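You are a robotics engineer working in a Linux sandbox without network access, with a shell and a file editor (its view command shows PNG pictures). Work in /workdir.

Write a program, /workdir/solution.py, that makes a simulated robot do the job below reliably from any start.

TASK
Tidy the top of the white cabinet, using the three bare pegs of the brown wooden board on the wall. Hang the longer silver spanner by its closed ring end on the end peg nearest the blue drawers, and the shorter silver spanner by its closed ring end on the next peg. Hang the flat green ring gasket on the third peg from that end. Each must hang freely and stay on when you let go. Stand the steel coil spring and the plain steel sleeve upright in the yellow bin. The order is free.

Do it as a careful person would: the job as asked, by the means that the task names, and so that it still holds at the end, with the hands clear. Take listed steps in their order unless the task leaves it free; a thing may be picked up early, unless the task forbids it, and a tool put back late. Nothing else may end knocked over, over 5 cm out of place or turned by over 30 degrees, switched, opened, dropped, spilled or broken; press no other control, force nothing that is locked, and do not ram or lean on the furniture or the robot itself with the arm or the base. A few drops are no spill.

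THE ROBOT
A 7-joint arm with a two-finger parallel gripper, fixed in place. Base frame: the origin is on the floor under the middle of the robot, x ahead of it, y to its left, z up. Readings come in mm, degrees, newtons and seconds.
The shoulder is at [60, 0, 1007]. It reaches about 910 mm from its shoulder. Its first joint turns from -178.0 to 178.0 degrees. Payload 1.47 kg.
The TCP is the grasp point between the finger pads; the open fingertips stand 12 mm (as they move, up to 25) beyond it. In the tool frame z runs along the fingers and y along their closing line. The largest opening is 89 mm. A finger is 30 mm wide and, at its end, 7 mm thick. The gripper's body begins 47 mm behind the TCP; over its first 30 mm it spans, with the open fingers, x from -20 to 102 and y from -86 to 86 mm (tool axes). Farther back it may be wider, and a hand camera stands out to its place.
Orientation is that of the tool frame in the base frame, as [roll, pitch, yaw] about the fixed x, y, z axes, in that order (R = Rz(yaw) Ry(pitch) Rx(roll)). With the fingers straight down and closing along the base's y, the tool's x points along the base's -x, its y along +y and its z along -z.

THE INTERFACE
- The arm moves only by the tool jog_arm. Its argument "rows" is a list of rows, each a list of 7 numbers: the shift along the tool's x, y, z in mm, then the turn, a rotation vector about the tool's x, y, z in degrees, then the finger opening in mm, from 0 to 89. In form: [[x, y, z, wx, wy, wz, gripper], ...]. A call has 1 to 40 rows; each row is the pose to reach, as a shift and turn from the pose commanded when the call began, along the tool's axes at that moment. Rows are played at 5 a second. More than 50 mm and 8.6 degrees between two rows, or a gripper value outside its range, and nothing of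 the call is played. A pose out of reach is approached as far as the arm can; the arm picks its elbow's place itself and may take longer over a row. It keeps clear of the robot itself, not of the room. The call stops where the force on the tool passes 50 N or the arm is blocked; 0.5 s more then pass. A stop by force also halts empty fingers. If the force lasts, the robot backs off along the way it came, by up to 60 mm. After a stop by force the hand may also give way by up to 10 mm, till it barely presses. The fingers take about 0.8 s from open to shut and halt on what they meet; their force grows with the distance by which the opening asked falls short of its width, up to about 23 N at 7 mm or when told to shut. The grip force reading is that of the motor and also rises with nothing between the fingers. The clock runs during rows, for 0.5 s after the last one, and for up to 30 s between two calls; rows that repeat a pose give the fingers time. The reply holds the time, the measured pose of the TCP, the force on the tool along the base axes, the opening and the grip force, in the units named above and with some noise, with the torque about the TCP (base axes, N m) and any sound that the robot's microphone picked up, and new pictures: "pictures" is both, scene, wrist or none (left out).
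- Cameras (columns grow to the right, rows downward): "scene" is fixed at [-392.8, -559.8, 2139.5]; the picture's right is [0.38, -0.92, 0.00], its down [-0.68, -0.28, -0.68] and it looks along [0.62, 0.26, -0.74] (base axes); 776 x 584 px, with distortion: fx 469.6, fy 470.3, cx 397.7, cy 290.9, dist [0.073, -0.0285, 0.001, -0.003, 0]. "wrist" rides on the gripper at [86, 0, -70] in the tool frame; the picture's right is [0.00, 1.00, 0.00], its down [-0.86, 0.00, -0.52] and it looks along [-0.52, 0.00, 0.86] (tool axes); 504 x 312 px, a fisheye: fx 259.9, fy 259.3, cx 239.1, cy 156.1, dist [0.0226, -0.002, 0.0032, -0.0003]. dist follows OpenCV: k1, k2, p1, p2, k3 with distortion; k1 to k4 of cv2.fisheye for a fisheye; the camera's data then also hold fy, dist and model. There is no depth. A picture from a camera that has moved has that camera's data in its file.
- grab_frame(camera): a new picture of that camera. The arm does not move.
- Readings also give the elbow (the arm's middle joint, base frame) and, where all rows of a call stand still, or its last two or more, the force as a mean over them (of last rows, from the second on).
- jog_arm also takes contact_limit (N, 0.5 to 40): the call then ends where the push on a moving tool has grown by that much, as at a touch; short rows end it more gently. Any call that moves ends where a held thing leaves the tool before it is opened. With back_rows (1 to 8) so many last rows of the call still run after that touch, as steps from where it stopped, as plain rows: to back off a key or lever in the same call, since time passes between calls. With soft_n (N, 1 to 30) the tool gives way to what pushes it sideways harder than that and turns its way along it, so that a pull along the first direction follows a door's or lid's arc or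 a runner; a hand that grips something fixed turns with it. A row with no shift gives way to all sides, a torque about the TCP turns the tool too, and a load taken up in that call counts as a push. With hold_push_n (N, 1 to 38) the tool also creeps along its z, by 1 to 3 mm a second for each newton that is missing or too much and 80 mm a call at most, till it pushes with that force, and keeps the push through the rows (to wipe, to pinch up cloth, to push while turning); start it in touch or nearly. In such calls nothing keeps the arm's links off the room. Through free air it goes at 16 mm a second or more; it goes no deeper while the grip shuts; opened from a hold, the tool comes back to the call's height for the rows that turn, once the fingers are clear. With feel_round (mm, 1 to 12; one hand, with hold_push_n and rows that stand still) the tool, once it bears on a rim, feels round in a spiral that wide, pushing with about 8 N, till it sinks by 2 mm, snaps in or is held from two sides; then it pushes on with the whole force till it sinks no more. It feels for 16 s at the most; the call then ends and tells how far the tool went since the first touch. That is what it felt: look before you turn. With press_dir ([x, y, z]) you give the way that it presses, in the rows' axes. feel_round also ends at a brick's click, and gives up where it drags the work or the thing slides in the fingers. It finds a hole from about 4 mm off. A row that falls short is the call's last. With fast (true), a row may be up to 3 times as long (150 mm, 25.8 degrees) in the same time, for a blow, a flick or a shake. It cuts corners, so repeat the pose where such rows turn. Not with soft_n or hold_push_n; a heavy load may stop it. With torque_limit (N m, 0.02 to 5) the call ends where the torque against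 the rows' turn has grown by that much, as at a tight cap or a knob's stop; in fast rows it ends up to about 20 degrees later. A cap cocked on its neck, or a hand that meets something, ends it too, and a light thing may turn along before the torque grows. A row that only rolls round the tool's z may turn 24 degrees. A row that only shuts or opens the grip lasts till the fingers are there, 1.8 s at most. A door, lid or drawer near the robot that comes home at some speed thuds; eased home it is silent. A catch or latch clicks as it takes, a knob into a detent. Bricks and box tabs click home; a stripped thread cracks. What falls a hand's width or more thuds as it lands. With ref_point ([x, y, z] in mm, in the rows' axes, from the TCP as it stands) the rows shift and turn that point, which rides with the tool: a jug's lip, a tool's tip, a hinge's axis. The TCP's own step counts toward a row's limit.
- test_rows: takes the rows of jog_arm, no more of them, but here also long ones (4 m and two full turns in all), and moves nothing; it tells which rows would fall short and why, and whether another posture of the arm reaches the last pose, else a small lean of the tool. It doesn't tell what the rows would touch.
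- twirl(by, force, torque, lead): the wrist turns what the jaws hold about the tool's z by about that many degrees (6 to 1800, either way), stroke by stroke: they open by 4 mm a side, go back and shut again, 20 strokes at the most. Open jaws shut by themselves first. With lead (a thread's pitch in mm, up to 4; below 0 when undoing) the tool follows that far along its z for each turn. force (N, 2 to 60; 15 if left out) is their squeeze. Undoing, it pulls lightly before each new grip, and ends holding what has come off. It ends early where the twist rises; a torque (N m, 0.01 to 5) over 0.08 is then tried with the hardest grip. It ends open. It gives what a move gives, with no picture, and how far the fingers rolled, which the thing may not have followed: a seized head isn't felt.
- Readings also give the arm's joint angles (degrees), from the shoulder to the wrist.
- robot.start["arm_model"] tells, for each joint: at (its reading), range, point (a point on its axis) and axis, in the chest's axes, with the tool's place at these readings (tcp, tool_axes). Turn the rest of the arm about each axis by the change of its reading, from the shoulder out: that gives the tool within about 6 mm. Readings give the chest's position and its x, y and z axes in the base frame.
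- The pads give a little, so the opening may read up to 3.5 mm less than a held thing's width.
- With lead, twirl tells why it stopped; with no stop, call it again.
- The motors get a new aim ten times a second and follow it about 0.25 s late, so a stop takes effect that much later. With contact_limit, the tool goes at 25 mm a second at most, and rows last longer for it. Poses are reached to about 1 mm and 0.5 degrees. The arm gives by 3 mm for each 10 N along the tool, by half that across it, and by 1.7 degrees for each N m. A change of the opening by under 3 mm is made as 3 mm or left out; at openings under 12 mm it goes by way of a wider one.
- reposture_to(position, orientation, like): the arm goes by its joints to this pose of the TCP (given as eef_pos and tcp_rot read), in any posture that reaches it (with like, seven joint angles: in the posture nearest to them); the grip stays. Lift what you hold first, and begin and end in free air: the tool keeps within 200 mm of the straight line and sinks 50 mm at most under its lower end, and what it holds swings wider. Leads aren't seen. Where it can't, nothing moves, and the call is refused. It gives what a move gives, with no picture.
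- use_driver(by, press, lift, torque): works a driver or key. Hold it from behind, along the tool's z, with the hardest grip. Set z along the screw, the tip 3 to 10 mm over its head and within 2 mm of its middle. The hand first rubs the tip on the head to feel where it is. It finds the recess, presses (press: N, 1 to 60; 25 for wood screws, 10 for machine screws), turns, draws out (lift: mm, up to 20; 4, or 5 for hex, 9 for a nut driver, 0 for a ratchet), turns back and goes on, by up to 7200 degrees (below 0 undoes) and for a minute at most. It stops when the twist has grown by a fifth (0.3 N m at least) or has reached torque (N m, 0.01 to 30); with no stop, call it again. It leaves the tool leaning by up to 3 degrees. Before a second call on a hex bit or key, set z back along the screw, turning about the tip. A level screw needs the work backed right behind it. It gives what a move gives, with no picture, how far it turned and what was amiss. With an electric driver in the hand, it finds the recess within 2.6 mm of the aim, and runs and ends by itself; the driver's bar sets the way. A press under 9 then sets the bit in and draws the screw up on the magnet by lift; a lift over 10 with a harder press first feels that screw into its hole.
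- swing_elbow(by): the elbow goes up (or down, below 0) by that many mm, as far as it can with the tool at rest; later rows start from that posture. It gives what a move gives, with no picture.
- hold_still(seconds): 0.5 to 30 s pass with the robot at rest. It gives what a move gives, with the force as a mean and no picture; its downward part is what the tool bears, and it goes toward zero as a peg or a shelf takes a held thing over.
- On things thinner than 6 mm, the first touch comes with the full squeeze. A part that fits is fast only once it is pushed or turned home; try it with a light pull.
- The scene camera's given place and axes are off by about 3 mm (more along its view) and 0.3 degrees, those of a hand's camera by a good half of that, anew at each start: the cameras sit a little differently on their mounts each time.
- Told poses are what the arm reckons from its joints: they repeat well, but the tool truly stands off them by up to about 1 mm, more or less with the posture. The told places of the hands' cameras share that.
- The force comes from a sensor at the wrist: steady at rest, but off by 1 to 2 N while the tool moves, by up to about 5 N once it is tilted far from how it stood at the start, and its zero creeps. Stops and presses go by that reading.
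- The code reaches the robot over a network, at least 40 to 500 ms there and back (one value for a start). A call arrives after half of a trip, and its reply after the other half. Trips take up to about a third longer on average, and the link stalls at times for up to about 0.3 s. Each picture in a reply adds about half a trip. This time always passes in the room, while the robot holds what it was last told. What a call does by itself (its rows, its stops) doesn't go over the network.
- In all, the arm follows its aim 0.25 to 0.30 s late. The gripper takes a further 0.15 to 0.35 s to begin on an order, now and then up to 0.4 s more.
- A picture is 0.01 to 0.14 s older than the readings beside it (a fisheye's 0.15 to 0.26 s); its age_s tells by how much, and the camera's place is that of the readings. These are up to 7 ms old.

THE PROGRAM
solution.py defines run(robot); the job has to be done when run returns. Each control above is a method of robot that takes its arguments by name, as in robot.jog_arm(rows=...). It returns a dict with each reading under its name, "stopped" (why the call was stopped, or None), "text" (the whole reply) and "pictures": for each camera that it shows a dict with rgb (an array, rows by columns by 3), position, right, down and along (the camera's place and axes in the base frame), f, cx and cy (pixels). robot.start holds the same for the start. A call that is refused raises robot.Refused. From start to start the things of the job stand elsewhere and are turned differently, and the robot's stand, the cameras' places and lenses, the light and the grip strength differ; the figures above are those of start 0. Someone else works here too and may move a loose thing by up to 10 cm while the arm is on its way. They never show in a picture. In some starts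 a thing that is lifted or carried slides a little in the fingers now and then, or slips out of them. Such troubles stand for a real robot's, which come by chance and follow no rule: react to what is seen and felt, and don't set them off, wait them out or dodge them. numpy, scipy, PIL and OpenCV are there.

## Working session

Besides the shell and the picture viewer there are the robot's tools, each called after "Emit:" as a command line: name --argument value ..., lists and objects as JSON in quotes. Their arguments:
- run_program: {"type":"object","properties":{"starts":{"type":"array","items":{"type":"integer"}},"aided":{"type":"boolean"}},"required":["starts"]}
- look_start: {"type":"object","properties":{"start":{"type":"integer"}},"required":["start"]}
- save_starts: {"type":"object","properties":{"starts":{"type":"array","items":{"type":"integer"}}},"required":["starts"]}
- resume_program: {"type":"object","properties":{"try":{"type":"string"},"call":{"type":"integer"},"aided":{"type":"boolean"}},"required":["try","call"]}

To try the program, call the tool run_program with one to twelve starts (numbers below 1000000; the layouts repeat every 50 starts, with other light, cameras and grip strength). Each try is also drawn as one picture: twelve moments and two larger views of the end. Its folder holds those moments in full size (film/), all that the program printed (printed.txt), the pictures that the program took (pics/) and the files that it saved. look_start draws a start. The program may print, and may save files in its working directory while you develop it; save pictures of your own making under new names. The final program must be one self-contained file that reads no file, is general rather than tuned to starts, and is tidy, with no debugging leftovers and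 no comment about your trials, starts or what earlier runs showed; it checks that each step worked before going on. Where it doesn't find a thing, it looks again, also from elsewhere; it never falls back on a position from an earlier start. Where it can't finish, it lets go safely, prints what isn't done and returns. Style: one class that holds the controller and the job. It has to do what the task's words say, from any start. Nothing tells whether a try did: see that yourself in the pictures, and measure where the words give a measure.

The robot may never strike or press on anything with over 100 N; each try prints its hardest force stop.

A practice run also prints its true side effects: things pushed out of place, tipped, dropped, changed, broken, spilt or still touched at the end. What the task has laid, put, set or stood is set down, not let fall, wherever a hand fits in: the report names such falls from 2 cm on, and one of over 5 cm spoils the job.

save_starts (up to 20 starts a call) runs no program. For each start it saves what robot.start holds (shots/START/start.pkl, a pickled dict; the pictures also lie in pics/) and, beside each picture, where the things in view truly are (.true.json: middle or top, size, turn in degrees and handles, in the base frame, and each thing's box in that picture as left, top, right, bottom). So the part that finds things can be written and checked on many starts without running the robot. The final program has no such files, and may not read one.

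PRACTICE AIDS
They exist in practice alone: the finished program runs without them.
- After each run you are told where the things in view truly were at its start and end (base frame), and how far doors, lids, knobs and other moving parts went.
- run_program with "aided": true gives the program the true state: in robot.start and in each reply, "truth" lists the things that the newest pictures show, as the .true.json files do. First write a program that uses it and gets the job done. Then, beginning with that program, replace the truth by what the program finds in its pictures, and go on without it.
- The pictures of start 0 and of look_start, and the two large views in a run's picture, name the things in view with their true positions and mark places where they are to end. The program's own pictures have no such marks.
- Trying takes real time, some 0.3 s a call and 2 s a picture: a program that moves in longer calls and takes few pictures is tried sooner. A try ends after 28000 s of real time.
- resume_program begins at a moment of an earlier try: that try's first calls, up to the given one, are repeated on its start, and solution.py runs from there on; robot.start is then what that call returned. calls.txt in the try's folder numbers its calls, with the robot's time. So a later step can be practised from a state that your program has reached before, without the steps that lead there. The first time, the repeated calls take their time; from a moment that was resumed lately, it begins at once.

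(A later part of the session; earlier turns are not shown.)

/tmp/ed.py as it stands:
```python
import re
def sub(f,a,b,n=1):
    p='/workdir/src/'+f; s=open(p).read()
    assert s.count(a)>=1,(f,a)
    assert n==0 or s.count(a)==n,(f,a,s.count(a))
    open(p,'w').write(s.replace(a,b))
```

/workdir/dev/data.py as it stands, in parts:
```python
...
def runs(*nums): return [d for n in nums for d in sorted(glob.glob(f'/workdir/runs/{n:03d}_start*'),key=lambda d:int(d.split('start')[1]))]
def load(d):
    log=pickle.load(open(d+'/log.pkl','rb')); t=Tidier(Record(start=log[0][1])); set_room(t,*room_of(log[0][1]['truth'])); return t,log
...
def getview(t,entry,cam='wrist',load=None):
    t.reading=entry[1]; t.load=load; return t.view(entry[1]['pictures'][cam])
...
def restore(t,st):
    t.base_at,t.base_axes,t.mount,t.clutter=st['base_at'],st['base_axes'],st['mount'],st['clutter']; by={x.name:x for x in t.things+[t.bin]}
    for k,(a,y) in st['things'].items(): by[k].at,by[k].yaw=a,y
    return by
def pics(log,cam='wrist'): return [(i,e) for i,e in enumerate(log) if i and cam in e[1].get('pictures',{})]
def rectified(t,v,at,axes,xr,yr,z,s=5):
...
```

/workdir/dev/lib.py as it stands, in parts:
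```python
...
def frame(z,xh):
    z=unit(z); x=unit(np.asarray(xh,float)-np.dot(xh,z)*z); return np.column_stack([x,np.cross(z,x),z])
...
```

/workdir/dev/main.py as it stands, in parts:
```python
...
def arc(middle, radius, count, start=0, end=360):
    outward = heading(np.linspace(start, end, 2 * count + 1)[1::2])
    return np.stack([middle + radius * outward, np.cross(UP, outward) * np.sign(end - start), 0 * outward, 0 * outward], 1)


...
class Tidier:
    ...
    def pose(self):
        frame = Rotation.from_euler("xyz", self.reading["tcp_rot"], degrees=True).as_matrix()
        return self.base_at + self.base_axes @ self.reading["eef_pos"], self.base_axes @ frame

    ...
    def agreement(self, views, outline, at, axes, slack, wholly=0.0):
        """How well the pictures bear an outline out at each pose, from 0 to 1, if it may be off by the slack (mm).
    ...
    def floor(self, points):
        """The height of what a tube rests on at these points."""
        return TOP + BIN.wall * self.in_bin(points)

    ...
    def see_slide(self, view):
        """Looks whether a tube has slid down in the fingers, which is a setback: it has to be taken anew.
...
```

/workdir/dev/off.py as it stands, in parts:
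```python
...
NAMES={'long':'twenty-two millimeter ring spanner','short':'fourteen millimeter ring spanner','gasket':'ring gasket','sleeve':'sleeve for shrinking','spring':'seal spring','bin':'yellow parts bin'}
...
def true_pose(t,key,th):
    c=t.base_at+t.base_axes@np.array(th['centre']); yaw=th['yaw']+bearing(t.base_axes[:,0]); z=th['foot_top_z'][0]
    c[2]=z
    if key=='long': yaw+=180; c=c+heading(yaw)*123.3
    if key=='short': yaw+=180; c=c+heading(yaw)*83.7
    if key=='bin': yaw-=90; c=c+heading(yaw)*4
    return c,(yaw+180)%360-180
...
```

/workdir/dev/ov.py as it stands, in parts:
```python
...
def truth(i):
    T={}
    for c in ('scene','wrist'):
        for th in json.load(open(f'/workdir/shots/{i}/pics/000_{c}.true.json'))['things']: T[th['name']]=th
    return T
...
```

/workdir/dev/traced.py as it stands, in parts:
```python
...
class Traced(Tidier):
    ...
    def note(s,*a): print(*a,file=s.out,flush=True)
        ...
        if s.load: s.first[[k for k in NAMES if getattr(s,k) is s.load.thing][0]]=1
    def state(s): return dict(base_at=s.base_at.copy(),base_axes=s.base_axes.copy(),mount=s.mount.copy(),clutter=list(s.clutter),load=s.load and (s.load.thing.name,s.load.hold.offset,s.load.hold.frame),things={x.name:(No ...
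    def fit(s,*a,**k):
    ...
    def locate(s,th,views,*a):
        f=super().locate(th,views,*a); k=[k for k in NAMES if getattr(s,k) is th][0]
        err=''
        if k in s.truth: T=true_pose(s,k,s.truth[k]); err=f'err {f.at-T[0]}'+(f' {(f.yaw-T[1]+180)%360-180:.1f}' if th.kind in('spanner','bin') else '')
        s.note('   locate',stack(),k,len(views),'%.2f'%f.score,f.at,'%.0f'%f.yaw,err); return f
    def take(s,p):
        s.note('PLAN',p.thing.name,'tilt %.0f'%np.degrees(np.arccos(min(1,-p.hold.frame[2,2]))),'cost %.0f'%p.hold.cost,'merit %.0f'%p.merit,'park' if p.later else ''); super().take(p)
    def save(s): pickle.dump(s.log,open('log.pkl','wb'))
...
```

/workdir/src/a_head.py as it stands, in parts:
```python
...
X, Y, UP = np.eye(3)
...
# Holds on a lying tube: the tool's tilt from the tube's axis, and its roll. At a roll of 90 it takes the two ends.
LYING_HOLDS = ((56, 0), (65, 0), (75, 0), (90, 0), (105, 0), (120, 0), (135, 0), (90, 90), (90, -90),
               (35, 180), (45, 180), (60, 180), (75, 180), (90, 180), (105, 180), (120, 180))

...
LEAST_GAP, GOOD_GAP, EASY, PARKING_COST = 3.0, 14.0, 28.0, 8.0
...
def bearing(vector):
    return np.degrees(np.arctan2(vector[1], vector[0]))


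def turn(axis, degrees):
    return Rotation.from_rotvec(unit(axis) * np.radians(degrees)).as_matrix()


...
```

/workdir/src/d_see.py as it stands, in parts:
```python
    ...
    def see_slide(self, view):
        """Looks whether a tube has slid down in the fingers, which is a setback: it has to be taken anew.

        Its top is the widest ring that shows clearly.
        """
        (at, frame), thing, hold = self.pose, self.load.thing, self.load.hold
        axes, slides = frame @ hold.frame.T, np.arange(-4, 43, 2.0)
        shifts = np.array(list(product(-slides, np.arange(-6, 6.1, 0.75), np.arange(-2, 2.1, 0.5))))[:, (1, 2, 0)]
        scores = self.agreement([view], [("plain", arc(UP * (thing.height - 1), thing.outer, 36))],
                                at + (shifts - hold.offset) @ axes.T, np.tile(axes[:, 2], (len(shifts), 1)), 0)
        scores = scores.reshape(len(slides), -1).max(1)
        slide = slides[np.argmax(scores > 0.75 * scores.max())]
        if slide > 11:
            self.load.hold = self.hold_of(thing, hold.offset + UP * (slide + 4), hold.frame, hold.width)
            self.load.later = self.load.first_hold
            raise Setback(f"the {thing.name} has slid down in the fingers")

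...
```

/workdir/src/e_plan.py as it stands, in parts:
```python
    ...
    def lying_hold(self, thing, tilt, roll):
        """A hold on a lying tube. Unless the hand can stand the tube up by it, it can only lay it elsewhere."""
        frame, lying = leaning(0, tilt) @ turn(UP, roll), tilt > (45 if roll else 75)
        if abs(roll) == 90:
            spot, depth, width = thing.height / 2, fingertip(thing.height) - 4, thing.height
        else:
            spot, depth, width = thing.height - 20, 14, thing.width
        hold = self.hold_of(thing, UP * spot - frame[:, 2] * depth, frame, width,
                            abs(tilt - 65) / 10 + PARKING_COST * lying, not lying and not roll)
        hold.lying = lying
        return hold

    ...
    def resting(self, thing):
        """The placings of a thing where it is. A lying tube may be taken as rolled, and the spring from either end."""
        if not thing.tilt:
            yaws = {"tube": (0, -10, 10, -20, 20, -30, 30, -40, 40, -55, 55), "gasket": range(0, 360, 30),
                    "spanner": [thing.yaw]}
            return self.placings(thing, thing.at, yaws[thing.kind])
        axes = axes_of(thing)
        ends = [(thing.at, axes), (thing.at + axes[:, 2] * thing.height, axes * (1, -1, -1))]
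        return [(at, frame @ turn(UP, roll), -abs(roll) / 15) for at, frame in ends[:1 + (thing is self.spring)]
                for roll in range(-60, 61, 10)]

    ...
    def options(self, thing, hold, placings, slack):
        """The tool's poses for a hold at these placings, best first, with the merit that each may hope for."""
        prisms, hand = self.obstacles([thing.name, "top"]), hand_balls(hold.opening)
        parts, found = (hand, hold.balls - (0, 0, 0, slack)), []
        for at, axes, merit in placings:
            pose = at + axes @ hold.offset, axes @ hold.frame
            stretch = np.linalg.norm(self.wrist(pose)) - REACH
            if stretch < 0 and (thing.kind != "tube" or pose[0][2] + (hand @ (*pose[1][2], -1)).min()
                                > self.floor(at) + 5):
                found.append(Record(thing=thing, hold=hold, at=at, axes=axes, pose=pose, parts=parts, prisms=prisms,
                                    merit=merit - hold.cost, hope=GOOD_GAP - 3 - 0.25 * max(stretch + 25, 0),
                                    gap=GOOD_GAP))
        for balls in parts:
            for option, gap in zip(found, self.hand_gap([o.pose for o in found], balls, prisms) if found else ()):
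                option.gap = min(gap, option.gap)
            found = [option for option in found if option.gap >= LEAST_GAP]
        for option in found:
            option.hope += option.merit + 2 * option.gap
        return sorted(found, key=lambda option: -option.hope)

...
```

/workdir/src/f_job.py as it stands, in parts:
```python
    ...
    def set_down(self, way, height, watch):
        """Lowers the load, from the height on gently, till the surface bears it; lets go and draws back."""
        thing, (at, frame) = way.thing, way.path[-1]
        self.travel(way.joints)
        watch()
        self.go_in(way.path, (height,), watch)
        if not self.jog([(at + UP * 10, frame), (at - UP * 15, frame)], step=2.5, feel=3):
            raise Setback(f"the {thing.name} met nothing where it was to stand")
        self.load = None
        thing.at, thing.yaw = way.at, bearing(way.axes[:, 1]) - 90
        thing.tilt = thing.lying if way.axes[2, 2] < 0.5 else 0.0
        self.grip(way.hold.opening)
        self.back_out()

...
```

```bash
cd /workdir && cat > /tmp/e2.py <<'E'
exec(open('/tmp/ed.py').read())
sub('a_head.py','''LYING_HOLDS = ((56, 0), (65, 0), (75, 0), (90, 0), (105, 0), (120, 0), (135, 0), (90, 90), (90, -90),
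               (35, 180), (45, 180), (60, 180), (75, 180), (90, 180), (105, 180), (120, 180))''','''LYING_HOLDS = (*product((56, 65, 75, 90, 105, 120, 135, 145, 155), [0]), (90, 90), (90, -90),
               *product((22, 29, 36, 45, 60, 75, 90, 105, 120), [180]))''')
sub('e_plan.py','''        else:
            spot, depth, width = thing.height - 20, 14, thing.width
''','''        elif tilt > 135:
            spot, depth, width = 12, 14, 2 * thing.foot
        else:
            spot, depth, width = thing.height - 20, 14, thing.width
''')
sub('e_plan.py','''pose[0][2] + (hand @ (*pose[1][2], -1)).min()
                                > self.floor(at) + 5):''','''pose[0][2] + (hand @ (*pose[1][2], -1.5)).min()
                                > self.floor(at) + LEAST_GAP):''')
sub('e_plan.py','for roll in range(-60, 61, 10)]','for roll in range(-70, 71, 10)]')
E
python /tmp/e2.py; sed -i 's/f=super().locate(th,views,\*a)/f=super().locate(th,views,*a)/' dev/traced.py; python - <<'E'
import re
p='/workdir/dev/traced.py'; s=open(p).read()
s=s.replace("""        if k in s.truth: T=true_pose(s,k,s.truth[k]); err=""","""        if k in s.truth and th.kind=='tube':
            x=s.truth[k]; c=s.base_at+s.base_axes@np.array(x['centre']); mid=f.at+turn(UP,f.yaw)@turn(Y,f.tilt)[:,2]*th.height/2
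            err=f"tilt {f.tilt:.0f}/{x['tilt']} err {mid-c}"+(f" {(f.yaw-x['yaw']-bearing(s.base_axes[:,0]))%180-90:.0f}" if f.tilt else '')
        elif k in s.truth: T=true_pose(s,k,s.truth[k]); err=""")
s=s.replace("things={x.name:(None if x.at is None else np.array(x.at),x.yaw) for x in s.things+[s.bin]})","things={x.name:(None if x.at is None else np.array(x.at),x.yaw) for x in s.things+[s.bin]},tilts={x.name:x.tilt for x in s.things},done={x.name:x.done for x in s.things})")
s=s.replace("'tilt %.0f'%np.degrees(np.arccos(min(1,-p.hold.frame[2,2])))","'tilt %.0f'%np.degrees(np.arccos(np.clip(-p.hold.frame[2,2],-1,1)))+('e' if abs(p.hold.frame[2,1])>.5 else 'f' if p.hold.frame[1,1]>0 else ''),'LYING' if p.thing.tilt else ''")
s=s.replace("    def take(s,p):","""    def see_slide(s,v):
        th=s.load.thing; k=[k for k in NAMES if getattr(s,k) is th][0]; x=s.truth.get(k); at,fr=s.pose; ax=fr@s.load.hold.frame.T
        if x: s.note('   slide true',(s.base_at+s.base_axes@np.array(x['centre'])-at)@ax+s.load.hold.offset-UP*th.height/2,'tilt',x['tilt'])
        super().see_slide(v)
    def take(s,p):""")
open(p,'w').write(s)
p='/workdir/dev/data.py'; s=open(p).read()
s=s.replace("    return by\n","    for k,v in st.get('tilts',{}).items(): by[k].tilt=v; by[k].done=st['done'][k]\n    return by\n")
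open(p,'w').write(s)
E
cat > dev/t14.py <<'E'
import sys; sys.path.insert(0,'/workdir/dev')
from data import *
np.set_printoptions(precision=1,suppress=True,linewidth=200)
part=int(sys.argv[1])
for d in runs(15,16)[part::2]:
    t,log=load(d)
    for i,e in pics(log):
        st=e[2]
        if not st['load'] or st['load'][0] not in ('sleeve','coil spring'): continue
        by=restore(t,st); th=by[st['load'][0]]; key='sleeve' if th.name=='sleeve' else 'spring'
        v=getview(t,e); at,frame=t.pose; off,hf=st['load'][1:]
        x=[x for x in e[1].get('truth',[]) if x['name']==NAMES[key]]
        axes=frame@hf.T; foot=at-axes@off
        c=t.base_at+t.base_axes@np.array(x[0]['centre']); tr=(c-foot)@axes-UP*th.height/2
        slides=np.arange(-4,43,2.0); t0=time.time()
        shifts = np.array(list(product(-slides, np.arange(-6, 6.1, 0.75), np.arange(-2, 2.1, 0.5))))[:, (1, 2, 0)]
        sc = t.agreement([v], [("plain", arc(UP * (th.height - 1), th.outer, 36))], at + (shifts - off) @ axes.T, np.tile(axes[:, 2], (len(shifts), 1)), 0).reshape(len(slides),-1).max(1)
        print(f'{d[-7:]} {i} {key[:3]} T{np.degrees(np.arccos(-hf[2,2])):.0f} true {-tr[2]:5.1f} est {slides[np.argmax(sc>.75*sc.max())]:3.0f} ratio {sc[slides<11].max()/sc.max():.2f} max {sc.max():.2f}',flush=True)
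E
bash dev/two.sh t14 | sort -k3,3 -k6,6n
```

```text
_start1 300 sle T50 true  -0.6 est  -4 ratio 0.85 max 0.72
_start1 303 sle T50 true  -0.6 est  -4 ratio 0.89 max 0.68
start11 175 sle T50 true  -0.6 est  -2 ratio 0.91 max 0.66
_start2 169 sle T29 true  -0.4 est  -2 ratio 1.00 max 0.60
_start9 166 sle T50 true  -0.3 est  -2 ratio 0.84 max 0.72
_start9 169 sle T50 true  -0.3 est   2 ratio 0.84 max 0.68
start11 178 sle T50 true  -0.1 est  -4 ratio 0.79 max 0.72
_start7 143 sle T29 true   0.0 est  -4 ratio 1.00 max 0.60
_start2 166 sle T29 true   0.1 est  -2 ratio 1.00 max 0.59
start12 161 sle T40 true   0.1 est  -4 ratio 0.90 max 0.67
start14 146 sle T50 true   0.2 est   0 ratio 0.81 max 0.73
start10 141 sle T40 true   0.3 est  -4 ratio 0.98 max 0.64
start10 144 sle T40 true   0.3 est  -2 ratio 0.86 max 0.72
start12 164 sle T40 true   0.5 est  -4 ratio 0.81 max 0.70
_start7 140 sle T29 true   0.6 est  -4 ratio 1.00 max 0.55
start13 176 sle T35 true   1.1 est  -4 ratio 0.88 max 0.58
start13 173 sle T35 true   1.9 est  -4 ratio 0.87 max 0.60
start14 149 sle T50 true   3.8 est   0 ratio 0.92 max 0.65
_start6 217 sle T50 true   4.7 est   2 ratio 0.81 max 0.74
_start6 220 sle T50 true   4.7 est   2 ratio 0.80 max 0.71
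_start9 142 spr T40 true  -0.8 est   0 ratio 1.00 max 0.55
_start2 214 spr T12 true  -0.7 est  -4 ratio 1.00 max 0.50
_start9 139 spr T40 true  -0.7 est   0 ratio 1.00 max 0.58
start11 204 spr T45 true  -0.4 est   0 ratio 1.00 max 0.56
_start2 211 spr T12 true  -0.2 est  -4 ratio 1.00 max 0.56
start11 201 spr T45 true  -0.2 est   2 ratio 1.00 max 0.64
start12 188 spr T29 true   0.0 est  -4 ratio 1.00 max 0.52
_start7 189 spr T12 true   0.1 est  -4 ratio 0.93 max 0.49
_start1 276 spr T40 true   0.3 est   0 ratio 1.00 max 0.56
_start7 186 spr T12 true   0.3 est  -4 ratio 0.91 max 0.55
start12 191 spr T29 true   0.3 est  -2 ratio 1.00 max 0.55
_start1 273 spr T40 true   0.7 est   0 ratio 1.00 max 0.57
start10 167 spr T29 true   0.7 est  -4 ratio 1.00 max 0.50
start14 203 spr T35 true   0.7 est   0 ratio 0.93 max 0.56
start14 206 spr T35 true   0.7 est  -4 ratio 1.00 max 0.56
start10 170 spr T29 true   0.8 est   0 ratio 0.95 max 0.58
start13 199 spr T40 true  23.0 est  24 ratio 0.57 max 0.58
start13 207 spr T40 true  23.3 est  24 ratio 0.55 max 0.60
start13 202 spr T40 true  23.4 est  22 ratio 0.62 max 0.61
start13 224 spr T40 true  24.7 est  26 ratio 0.50 max 0.60
start13 217 spr T40 true  24.8 est  26 ratio 0.55 max 0.64
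start13 230 spr T40 true  25.2 est  26 ratio 0.49 max 0.65
start13 214 spr T40 true  25.4 est  28 ratio 0.42 max 0.70
start13 211 spr T40 true  25.5 est  28 ratio 0.37 max 0.69
start13 220 spr T40 true  25.5 est  26 ratio 0.44 max 0.67
_start6 163 spr T40 true  26.4 est  26 ratio 0.51 max 0.59
_start6 160 spr T40 true  26.6 est  26 ratio 0.54 max 0.58
_start8 227 spr T40 true  37.0 est  38 ratio 0.39 max 0.59
```

```bash
cd /workdir && cat > /tmp/e3.py <<'E'
exec(open('/tmp/ed.py').read())
sub('d_see.py','scores > 0.75 * scores.max()','scores > 0.7 * scores.max()')
sub('d_see.py','UP * (slide + 4)','UP * slide')
sub('f_job.py','(at - UP * 15, frame)], step=2.5, feel=3)','(at - UP * 30, frame)], step=2.5, feel=3)')
E
python /tmp/e3.py; python dev/off.py
```

```text
(no output)
```

Emit:
run_program --starts '[5,8,13,6]' --aided true

```text
start 5: the program ran to its end; ended at 594 s after 335 calls; force stops 0; side effects: hung gasket on the floor; picture: runs/017_start5/film.png
truly, at the start (base frame, mm): twenty-two millimeter ring spanner middle [463.0, -20.0, 903.0], turned 0.0 degrees; seal ring board sixth peg top [475.0, 594.0, 1404.0], turned -90.0 degrees; fourteen millimeter ring spanner middle [422.0, -120.0, 903.0], turned 0.0 degrees; seal ring board fifth peg top [345.0, 594.0, 1404.0], turned -90.0 degrees; ring gasket middle [454.0, -250.0, 901.0], turned -105.0 degrees; seal ring board fourth peg top [215.0, 594.0, 1404.0], turned -90.0 degrees; seal spring middle [695.0, -230.0, 925.0], turned -59.0 degrees; yellow parts bin middle [498.0, -552.0, 935.0], turned 109.0 degrees; sleeve for shrinking middle [697.0, -104.0, 935.0], turned -162.0 degrees; o-ring drawer bank number thirty-one drawer middle [683.0, 88.0, 1251.0], slid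 to 0.0 (shut 0.0, open 158.0); o-ring drawer bank number twenty-five drawer middle [683.0, 88.0, 1346.0], slid to 0.0 (shut 0.0, open 158.0); o-ring drawer bank number thirty-two drawer middle [683.0, -67.0, 1251.0], slid to 0.0 (shut 0.0, open 158.0); o-ring drawer bank number twenty-six drawer middle [683.0, -67.0, 1346.0], slid to 0.0 (shut 0.0, open 158.0); o-ring drawer bank number nineteen drawer middle [683.0, 88.0, 1441.0], slid to 0.0 (shut 0.0, open 158.0); o-ring drawer bank number twenty drawer middle [683.0, -67.0, 1441.0], slid to 0.0 (shut 0.0, open 158.0); o-ring drawer bank number thirty-three drawer middle [683.0, -222.0, 1251.0], slid to 0.0 (shut 0.0, open 158.0)
truly, at the end (base frame, mm): twenty-two millimeter ring spanner middle [475.0, 598.0, 1267.0], turned 55.0 degrees; seal ring board sixth peg top [475.0, 594.0, 1404.0], turned -90.0 degrees; fourteen millimeter ring spanner middle [345.0, 596.0, 1311.0], turned -108.0 degrees; seal ring board fifth peg top [345.0, 594.0, 1404.0], turned -90.0 degrees; seal ring board fourth peg top [215.0, 594.0, 1404.0], turned -90.0 degrees; seal spring middle [539.0, -567.0, 929.0], turned -104.0 degrees; yellow parts bin middle [498.0, -552.0, 935.0], turned 109.0 degrees; sleeve for shrinking middle [474.0, -561.0, 939.0], turned -24.0 degrees; packing foam middle [730.0, -570.0, 913.0]; o-ring drawer bank number thirty-five drawer middle [683.0, -532.0, 1251.0], slid to 0.0 (shut 0.0, open 158.0); o-ring drawer bank number thirty-six drawer middle [683.0, -687.0, 1251.0], slid to 0.0 (shut 0.0, open 158.0); stubby screwdriver middle [340.0, -550.0, 916.0], turned -90.0 degrees; o-ring drawer bank number thirty-four drawer middle [683.0, -377.0, 1251.0], slid to 0.0 (shut 0.0, open 158.0); o-ring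 drawer bank number twenty-nine drawer middle [683.0, -532.0, 1346.0], slid to 0.0 (shut 0.0, open 158.0); o-ring drawer bank number thirty drawer middle [683.0, -687.0, 1346.0], slid to 0.0 (shut 0.0, open 158.0); o-ring drawer bank number twenty-eight drawer middle [683.0, -377.0, 1346.0], slid to 0.0 (shut 0.0, open 158.0)
truly, parts that move: o-ring drawer bank number thirty-one drawer slides from 0 (shut) to 158 (open) mm: 0 at the start, 0 to 0 on the way, 0 at the end; o-ring drawer bank number twenty-five drawer slides from 0 (shut) to 158 (open) mm: 0 at the start, 0 to 0 on the way, 0 at the end; o-ring drawer bank number thirty-two drawer slides from 0 (shut) to 158 (open) mm: 0 at the start, 0 to 0 on the way, 0 at the end; o-ring drawer bank number twenty-six drawer slides from 0 (shut) to 158 (open) mm: 0 at the start, 0 to 0 on the way, 0 at the end; o-ring drawer bank number nineteen drawer slides from 0 (shut) to 158 (open) mm: 0 at the start, 0 to 0 on the way, 0 at the end; o-ring drawer bank number twenty drawer slides from 0 (shut) to 158 (open) mm: 0 at the start, 0 to 0 on the way, 0 at the end; o-ring drawer bank number thirty-three drawer slides from 0 (shut) to 158 (open) mm: 0 at the start, 0 to 0 on the way, 0 at the end; o-ring drawer bank number twenty-seven drawer slides from 0 (shut) to 158 (open) mm: 0 at the start, 0 to 0 on the way, 0 at the end
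Setback: the ring gasket left the fingers. [112]
Setback: the sleeve left the fingers. [154]
Setback: the ring gasket is not found. [280]
Setback: the ring gasket is not found. [308]
Setback: the ring gasket is not found. [336]
Not done: the ring gasket is not on its peg. [336]
The job could not be seen through. [336]
real 1048s robot 593s calls 336

start 8: the program ran to its end; ended at 510 s after 283 calls; force stops 0; side effects: hung gasket on the floor; picture: runs/017_start8/film.png
truly, at the start (base frame, mm): twenty-two millimeter ring spanner middle [444.0, -410.0, 903.0], turned 134.0 degrees; seal ring board sixth peg top [827.0, 84.0, 1404.0], turned -135.0 degrees; fourteen millimeter ring spanner middle [327.0, -406.0, 903.0], turned -54.0 degrees; seal ring board fifth peg top [735.0, 176.0, 1404.0], turned -135.0 degrees; ring gasket middle [148.0, -444.0, 901.0], turned -161.0 degrees; seal ring board fourth peg top [643.0, 268.0, 1404.0], turned -135.0 degrees; seal spring middle [252.0, -537.0, 925.0], turned -154.0 degrees; yellow parts bin middle [335.0, -740.0, 935.0], turned 124.0 degrees; sleeve for shrinking middle [549.0, -640.0, 935.0], turned -48.0 degrees; o-ring middle [552.0, 361.0, 1379.0], turned 135.0 degrees
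truly, at the end (base frame, mm): twenty-two millimeter ring spanner middle [828.0, 86.0, 1267.0], turned -179.0 degrees; seal ring board sixth peg top [827.0, 84.0, 1404.0], turned -135.0 degrees; fourteen millimeter ring spanner middle [743.0, 185.0, 1311.0], turned 24.0 degrees; seal ring board fifth peg top [735.0, 176.0, 1404.0], turned -135.0 degrees; seal ring board fourth peg top [643.0, 268.0, 1404.0], turned -135.0 degrees; seal spring middle [380.0, -744.0, 929.0], turned -155.0 degrees; yellow parts bin middle [335.0, -740.0, 935.0], turned 124.0 degrees; sleeve for shrinking middle [315.0, -755.0, 939.0], turned -49.0 degrees; o-ring drawer bank number thirty-three drawer middle [396.0, -640.0, 1251.0], slid to 0.0 (shut 0.0, open 158.0); o-ring drawer bank number thirty-four drawer middle [287.0, -750.0, 1251.0], slid to 0.0 (shut 0.0, open 158.0); o-ring drawer bank number thirty-two drawer middle [506.0, -531.0, 1251.0], slid to 0.0 (shut 0.0, open 158.0); seal parts cabinet carbon rings drawer middle [190.0, -544.0, 794.0], slid to 0.0 (shut 0.0, open 396.0); o-ring drawer bank number twenty-seven drawer middle [396.0, -640.0, 1346.0], slid to 0.0 (shut 0.0, open 158.0); o-ring drawer bank number twenty-eight drawer middle [287.0, -750.0, 1346.0], slid to 0.0 (shut 0.0, open 158.0); packing foam middle [184.0, -919.0, 913.0]; o-ring drawer bank number twenty-six drawer middle [506.0, -531.0, 1346.0], slid to 0.0 (shut 0.0, open 158.0)
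truly, parts that move: o-ring drawer bank number thirty-one drawer slides from 0 (shut) to 158 (open) mm: 0 at the start, 0 to 0 on the way, 0 at the end; o-ring drawer bank number twenty-five drawer slides from 0 (shut) to 158 (open) mm: 0 at the start, 0 to 0 on the way, 0 at the end; o-ring drawer bank number thirty-two drawer slides from 0 (shut) to 158 (open) mm: 0 at the start, 0 to 0 on the way, 0 at the end; o-ring drawer bank number twenty-six drawer slides from 0 (shut) to 158 (open) mm: 0 at the start, 0 to 0 on the way, 0 at the end; o-ring drawer bank number nineteen drawer slides from 0 (shut) to 158 (open) mm: 0 at the start, 0 to 0 on the way, 0 at the end; o-ring drawer bank number twenty drawer slides from 0 (shut) to 158 (open) mm: 0 at the start, 0 to 0 on the way, 0 at the end; o-ring drawer bank number thirteen drawer slides from 0 (shut) to 158 (open) mm: 0 at the start, 0 to 0 on the way, 0 at the end; o-ring drawer bank number thirty-three drawer slides from 0 (shut) to 158 (open) mm: 0 at the start, 0 to 0 on the way, 0 at the end
Setback: the shorter spanner left the fingers. [106]
Setback: the ring gasket left the fingers. [148]
Setback: the shorter spanner is not found. [225]
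Setback: the shorter spanner is not found. [256]
Setback: the shorter spanner is not found. [284]
Not done: the shorter spanner is not on its peg. [284]
Not done: the ring gasket is not on its peg. [284]
The job could not be seen through. [284]
real 740s robot 510s calls 284

start 13: the program ran to its end; ended at 2371 s after 1077 calls; force stops 0; side effects: spring tipped; tools a spanner on the floor; picture: runs/017_start13/film.png
truly, at the start (base frame, mm): twenty-two millimeter ring spanner middle [523.0, -99.0, 903.0], turned 6.0 degrees; seal ring board sixth peg top [525.0, 544.0, 1404.0], turned -90.0 degrees; fourteen millimeter ring spanner middle [484.0, -176.0, 903.0], turned -4.0 degrees; seal ring board fifth peg top [395.0, 544.0, 1404.0], turned -90.0 degrees; ring gasket middle [459.0, -321.0, 901.0], turned 100.0 degrees; seal ring board fourth peg top [265.0, 544.0, 1404.0], turned -90.0 degrees; seal spring middle [760.0, -276.0, 925.0], turned 51.0 degrees; yellow parts bin middle [639.0, -507.0, 935.0], turned -3.0 degrees; sleeve for shrinking middle [741.0, -40.0, 935.0], turned 174.0 degrees; o-ring drawer bank number thirty-one drawer middle [733.0, 38.0, 1251.0], slid to 0.0 (shut 0.0, open 158.0); o-ring drawer bank number twenty-five drawer middle [733.0, 38.0, 1346.0], slid to 0.0 (shut 0.0, open 158.0); o-ring drawer bank number thirty-two drawer middle [733.0, -117.0, 1251.0], slid to 0.0 (shut 0.0, open 158.0); o-ring drawer bank number twenty-six drawer middle [733.0, -117.0, 1346.0], slid to 0.0 (shut 0.0, open 158.0); o-ring drawer bank number nineteen drawer middle [733.0, 38.0, 1441.0], slid to 0.0 (shut 0.0, open 158.0); o-ring drawer bank number twenty drawer middle [733.0, -117.0, 1441.0], slid to 0.0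 (shut 0.0, open 158.0); o-ring drawer bank number thirteen drawer middle [733.0, 38.0, 1536.0], slid to 0.0 (shut 0.0, open 158.0)
truly, at the end (base frame, mm): twenty-two millimeter ring spanner middle [525.0, 545.0, 1267.0], turned -45.0 degrees; seal ring board sixth peg top [525.0, 544.0, 1404.0], turned -90.0 degrees; fourteen millimeter ring spanner middle [596.0, 332.0, 3.0], turned 24.0 degrees; seal ring board fifth peg top [395.0, 544.0, 1404.0], turned -90.0 degrees; ring gasket middle [265.0, 547.0, 1370.0], turned -179.0 degrees; seal ring board fourth peg top [265.0, 544.0, 1404.0], turned -90.0 degrees; seal spring middle [544.0, -655.0, 922.0], turned -13.0 degrees; yellow parts bin middle [646.0, -507.0, 935.0], turned -3.0 degrees; sleeve for shrinking middle [687.0, -479.0, 939.0], turned 172.0 degrees; stubby screwdriver middle [423.0, -567.0, 916.0], turned -66.0 degrees; packing foam middle [780.0, -620.0, 913.0]; o-ring drawer bank number thirty-five drawer middle [733.0, -582.0, 1251.0], slid to 0.0 (shut 0.0, open 158.0); o-ring drawer bank number thirty-six drawer middle [733.0, -737.0, 1251.0], slid to 0.0 (shut 0.0, open 158.0); carbon seal ring middle [397.0, -493.0, 769.0], turned -175.0 degrees; carbon seal ring middle [398.0, -409.0, 769.0], turned 161.0 degrees; seal parts cabinet carbon rings drawer middle [519.0, -350.0, 794.0], slid to 0.0 (shut 0.0, open 396.0)
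truly, parts that move: o-ring drawer bank number thirty-one drawer slides from 0 (shut) to 158 (open) mm: 0 at the start, 0 to 0 on the way, 0 at the end; o-ring drawer bank number twenty-five drawer slides from 0 (shut) to 158 (open) mm: 0 at the start, 0 to 0 on the way, 0 at the end; o-ring drawer bank number thirty-two drawer slides from 0 (shut) to 158 (open) mm: 0 at the start, 0 to 0 on the way, 0 at the end; o-ring drawer bank number twenty-six drawer slides from 0 (shut) to 158 (open) mm: 0 at the start, 0 to 0 on the way, 0 at the end; o-ring drawer bank number nineteen drawer slides from 0 (shut) to 158 (open) mm: 0 at the start, 0 to 0 on the way, 0 at the end; o-ring drawer bank number twenty drawer slides from 0 (shut) to 158 (open) mm: 0 at the start, 0 to 0 on the way, 0 at the end; o-ring drawer bank number thirteen drawer slides from 0 (shut) to 158 (open) mm: 0 at the start, 0 to 0 on the way, 0 at the end; o-ring drawer bank number thirty-three drawer slides from 0 (shut) to 158 (open) mm: 0 at the start, 0 to 0 on the way, 0 at the end
Setback: the shorter spanner left the fingers. [75]
Setback: the ring gasket left the fingers. [113]
Setback: the peg did not bear the ring gasket. [168]
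Setback: the sleeve left the fingers. [196]
Setback: the sleeve left the fingers. [235]
Setback: the coil spring left the fingers. [283]
Setback: the sleeve left the fingers. [328]
Setback: the fingers shut to 5 mm at the sleeve. [368]
Setback: the coil spring left the fingers. [438]
Setback: the coil spring is not seen where it was. [470]
Setback: the coil spring is not seen where it was. [511]
Setback: the coil spring is not seen where it was. [542]
Setback: the coil spring is not seen where it was. [574]
Setback: the coil spring is not seen where it was. [607]
Setback: the coil spring is not seen where it was. [636]
Setback: the coil spring is not seen where it was. [664]
Setback: the coil spring is not seen where it was. [691]
Setback: the coil spring is not seen where it was. [719]
Setback: the coil spring is not seen where it was. [746]
Setback: the coil spring is not seen where it was. [774]
Setback: the shorter spanner is not found. [806]
Setback: the shorter spanner is not found. [833]
Setback: the coil spring is not seen where it was. [863]
Setback: the coil spring is not seen where it was. [897]
Setback: the coil spring is not seen where it was. [928]
Setback: the coil spring is not seen where it was. [959]
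Setback: the coil spring is not seen where it was. [992]
Setback: the coil spring is not seen where it was. [1020]
Setback: the coil spring is not seen where it was. [1047]
Setback: the coil spring is not seen where it was. [1077]
Not done: the shorter spanner is not on its peg. [1078]
Not done: the coil spring is not in the bin. [1078]
The job could not be seen through. [1078]
real 4967s robot 2371s calls 1078

start 6: the program ran to its end; ended at 386 s after 205 calls; force stops 0; side effects: none; picture: runs/017_start6/film.png
truly, at the start (base frame, mm): twenty-two millimeter ring spanner middle [586.0, -48.0, 903.0], turned -179.0 degrees; seal ring board sixth peg top [525.0, 544.0, 1404.0], turned -90.0 degrees; fourteen millimeter ring spanner middle [502.0, -145.0, 903.0], turned 0.0 degrees; seal ring board fifth peg top [395.0, 544.0, 1404.0], turned -90.0 degrees; ring gasket middle [474.0, -267.0, 901.0], turned 33.0 degrees; seal ring board fourth peg top [265.0, 544.0, 1404.0], turned -90.0 degrees; seal spring middle [815.0, -355.0, 925.0], turned -53.0 degrees; yellow parts bin middle [592.0, -521.0, 935.0], turned -9.0 degrees; sleeve for shrinking middle [799.0, -172.0, 935.0], turned -53.0 degrees; o-ring drawer bank number thirty-one drawer middle [733.0, 38.0, 1251.0], slid to 0.0 (shut 0.0, open 158.0); o-ring drawer bank number twenty-five drawer middle [733.0, 38.0, 1346.0], slid to 0.0 (shut 0.0, open 158.0); o-ring drawer bank number thirty-two drawer middle [733.0, -117.0, 1251.0], slid to 0.0 (shut 0.0, open 158.0); o-ring drawer bank number twenty-six drawer middle [733.0, -117.0, 1346.0], slid to 0.0 (shut 0.0, open 158.0)
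truly, at the end (base frame, mm): twenty-two millimeter ring spanner middle [525.0, 546.0, 1267.0], turned -49.0 degrees; seal ring board sixth peg top [525.0, 544.0, 1404.0], turned -90.0 degrees; fourteen millimeter ring spanner middle [395.0, 545.0, 1311.0], turned 98.0 degrees; seal ring board fifth peg top [395.0, 544.0, 1404.0], turned -90.0 degrees; ring gasket middle [265.0, 546.0, 1373.0], turned -179.0 degrees; seal ring board fourth peg top [265.0, 544.0, 1404.0], turned -90.0 degrees; seal spring middle [616.0, -556.0, 929.0], turned -43.0 degrees; yellow parts bin middle [592.0, -521.0, 935.0], turned -9.0 degrees; sleeve for shrinking middle [595.0, -492.0, 939.0], turned -78.0 degrees; o-ring middle [135.0, 545.0, 1379.0], turned -180.0 degrees; o-ring middle [135.0, 561.0, 1379.0], turned 180.0 degrees; o-ring middle [5.0, 545.0, 1379.0], turned -180.0 degrees; o-ring middle [5.0, 561.0, 1379.0], turned 180.0 degrees
truly, parts that move: o-ring drawer bank number thirty-one drawer slides from 0 (shut) to 158 (open) mm: 0 at the start, 0 to 0 on the way, 0 at the end; o-ring drawer bank number twenty-five drawer slides from 0 (shut) to 158 (open) mm: 0 at the start, 0 to 0 on the way, 0 at the end; o-ring drawer bank number thirty-two drawer slides from 0 (shut) to 158 (open) mm: 0 at the start, 0 to 0 on the way, 0 at the end; o-ring drawer bank number twenty-six drawer slides from 0 (shut) to 158 (open) mm: 0 at the start, 0 to 0 on the way, 0 at the end; o-ring drawer bank number nineteen drawer slides from 0 (shut) to 158 (open) mm: 0 at the start, 0 to 0 on the way, 0 at the end; o-ring drawer bank number thirteen drawer slides from 0 (shut) to 158 (open) mm: 0 at the start, 0 to 0 on the way, 0 at the end; o-ring drawer bank number thirty-three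 drawer slides from 0 (shut) to 158 (open) mm: 0 at the start, 0 to 0 on the way, 0 at the end; o-ring drawer bank number twenty-seven drawer slides from 0 (shut) to 158 (open) mm: 0 at the start, 0 to 0 on the way, 0 at the end
All is done. [206]
real 507s robot 386s calls 206
```

```bash
cd /workdir; ls runs | tail -20; wc -l src/*.py; for s in 5 8 13; do echo "=== $s"; grep -E "SAY|TRUTH|REFUSED" runs/017_start$s/calls.log | cut -c1-220 | head -50; done
```

```text
014_start62
014_start63
014_start64
014_start65
015_start1
015_start2
016_start10
016_start11
016_start12
016_start13
016_start14
016_start5
016_start6
016_start7
016_start8
016_start9
017_start13
017_start5
017_start6
017_start8
  188 src/a_head.py
  162 src/b_vision.py
  342 src/c_motion.py
  371 src/d_see.py
  254 src/e_plan.py
  210 src/f_job.py
 1527 total
=== 5
REFUSED it found no way there; nothing moved
SAY Setback: the ring gasket left the fingers.
SAY Setback: the sleeve left the fingers.
   TRUTH moved sleeve [489.0, -252.0, 924.0] [397.0, -274.0, 923.0] tilt 94
   TRUTH moved sleeve [397.0, -274.0, 923.0] [415.0, -286.0, 935.0] tilt 0
SAY Setback: the ring gasket is not found.
SAY Setback: the ring gasket is not found.
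SAY Setback: the ring gasket is not found.
SAY Not done: the ring gasket is not on its peg.
SAY The job could not be seen through.
=== 8
   TRUTH moved long [444.0, -410.0, 903.0] [418.0, -351.0, 903.0] tilt 0
REFUSED it found no way there; nothing moved
SAY Setback: the shorter spanner left the fingers.
SAY Setback: the ring gasket left the fingers.
SAY Setback: the shorter spanner is not found.
SAY Setback: the shorter spanner is not found.
SAY Setback: the shorter spanner is not found.
SAY Not done: the shorter spanner is not on its peg.
SAY Not done: the ring gasket is not on its peg.
SAY The job could not be seen through.
=== 13
SAY Setback: the shorter spanner left the fingers.
SAY Setback: the ring gasket left the fingers.
   TRUTH moved gasket [459.0, -321.0, 901.0] [505.0, -352.0, 901.0] tilt 0
SAY Setback: the peg did not bear the ring gasket.
SAY Setback: the sleeve left the fingers.
   TRUTH moved sleeve [741.0, -40.0, 935.0] [729.0, -39.0, 935.0] tilt 0
SAY Setback: the sleeve left the fingers.
   TRUTH moved sleeve [729.0, -39.0, 935.0] [618.0, -82.0, 924.0] tilt 94
SAY Setback: the coil spring left the fingers.
SAY Setback: the sleeve left the fingers.
   TRUTH moved sleeve [618.0, -82.0, 924.0] [821.0, -119.0, 924.0] tilt 94
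SAY Setback: the fingers shut to 5 mm at the sleeve.
   TRUTH moved sleeve [821.0, -119.0, 924.0] [863.0, -146.0, 921.0] tilt 90
SAY Setback: the coil spring left the fingers.
   TRUTH moved spring [545.0, -596.0, 922.0] [544.0, -655.0, 922.0] tilt 90
SAY Setback: the coil spring is not seen where it was.
SAY Setback: the coil spring is not seen where it was.
SAY Setback: the coil spring is not seen where it was.
SAY Setback: the coil spring is not seen where it was.
SAY Setback: the coil spring is not seen where it was.
SAY Setback: the coil spring is not seen where it was.
SAY Setback: the coil spring is not seen where it was.
SAY Setback: the coil spring is not seen where it was.
SAY Setback: the coil spring is not seen where it was.
SAY Setback: the coil spring is not seen where it was.
SAY Setback: the coil spring is not seen where it was.
SAY Setback: the shorter spanner is not found.
SAY Setback: the shorter spanner is not found.
SAY Setback: the coil spring is not seen where it was.
SAY Setback: the coil spring is not seen where it was.
SAY Setback: the coil spring is not seen where it was.
SAY Setback: the coil spring is not seen where it was.
SAY Setback: the coil spring is not seen where it was.
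SAY Setback: the coil spring is not seen where it was.
SAY Setback: the coil spring is not seen where it was.
SAY Setback: the coil spring is not seen where it was.
SAY Not done: the shorter spanner is not on its peg.
SAY Not done: the coil spring is not in the bin.
SAY The job could not be seen through.
```

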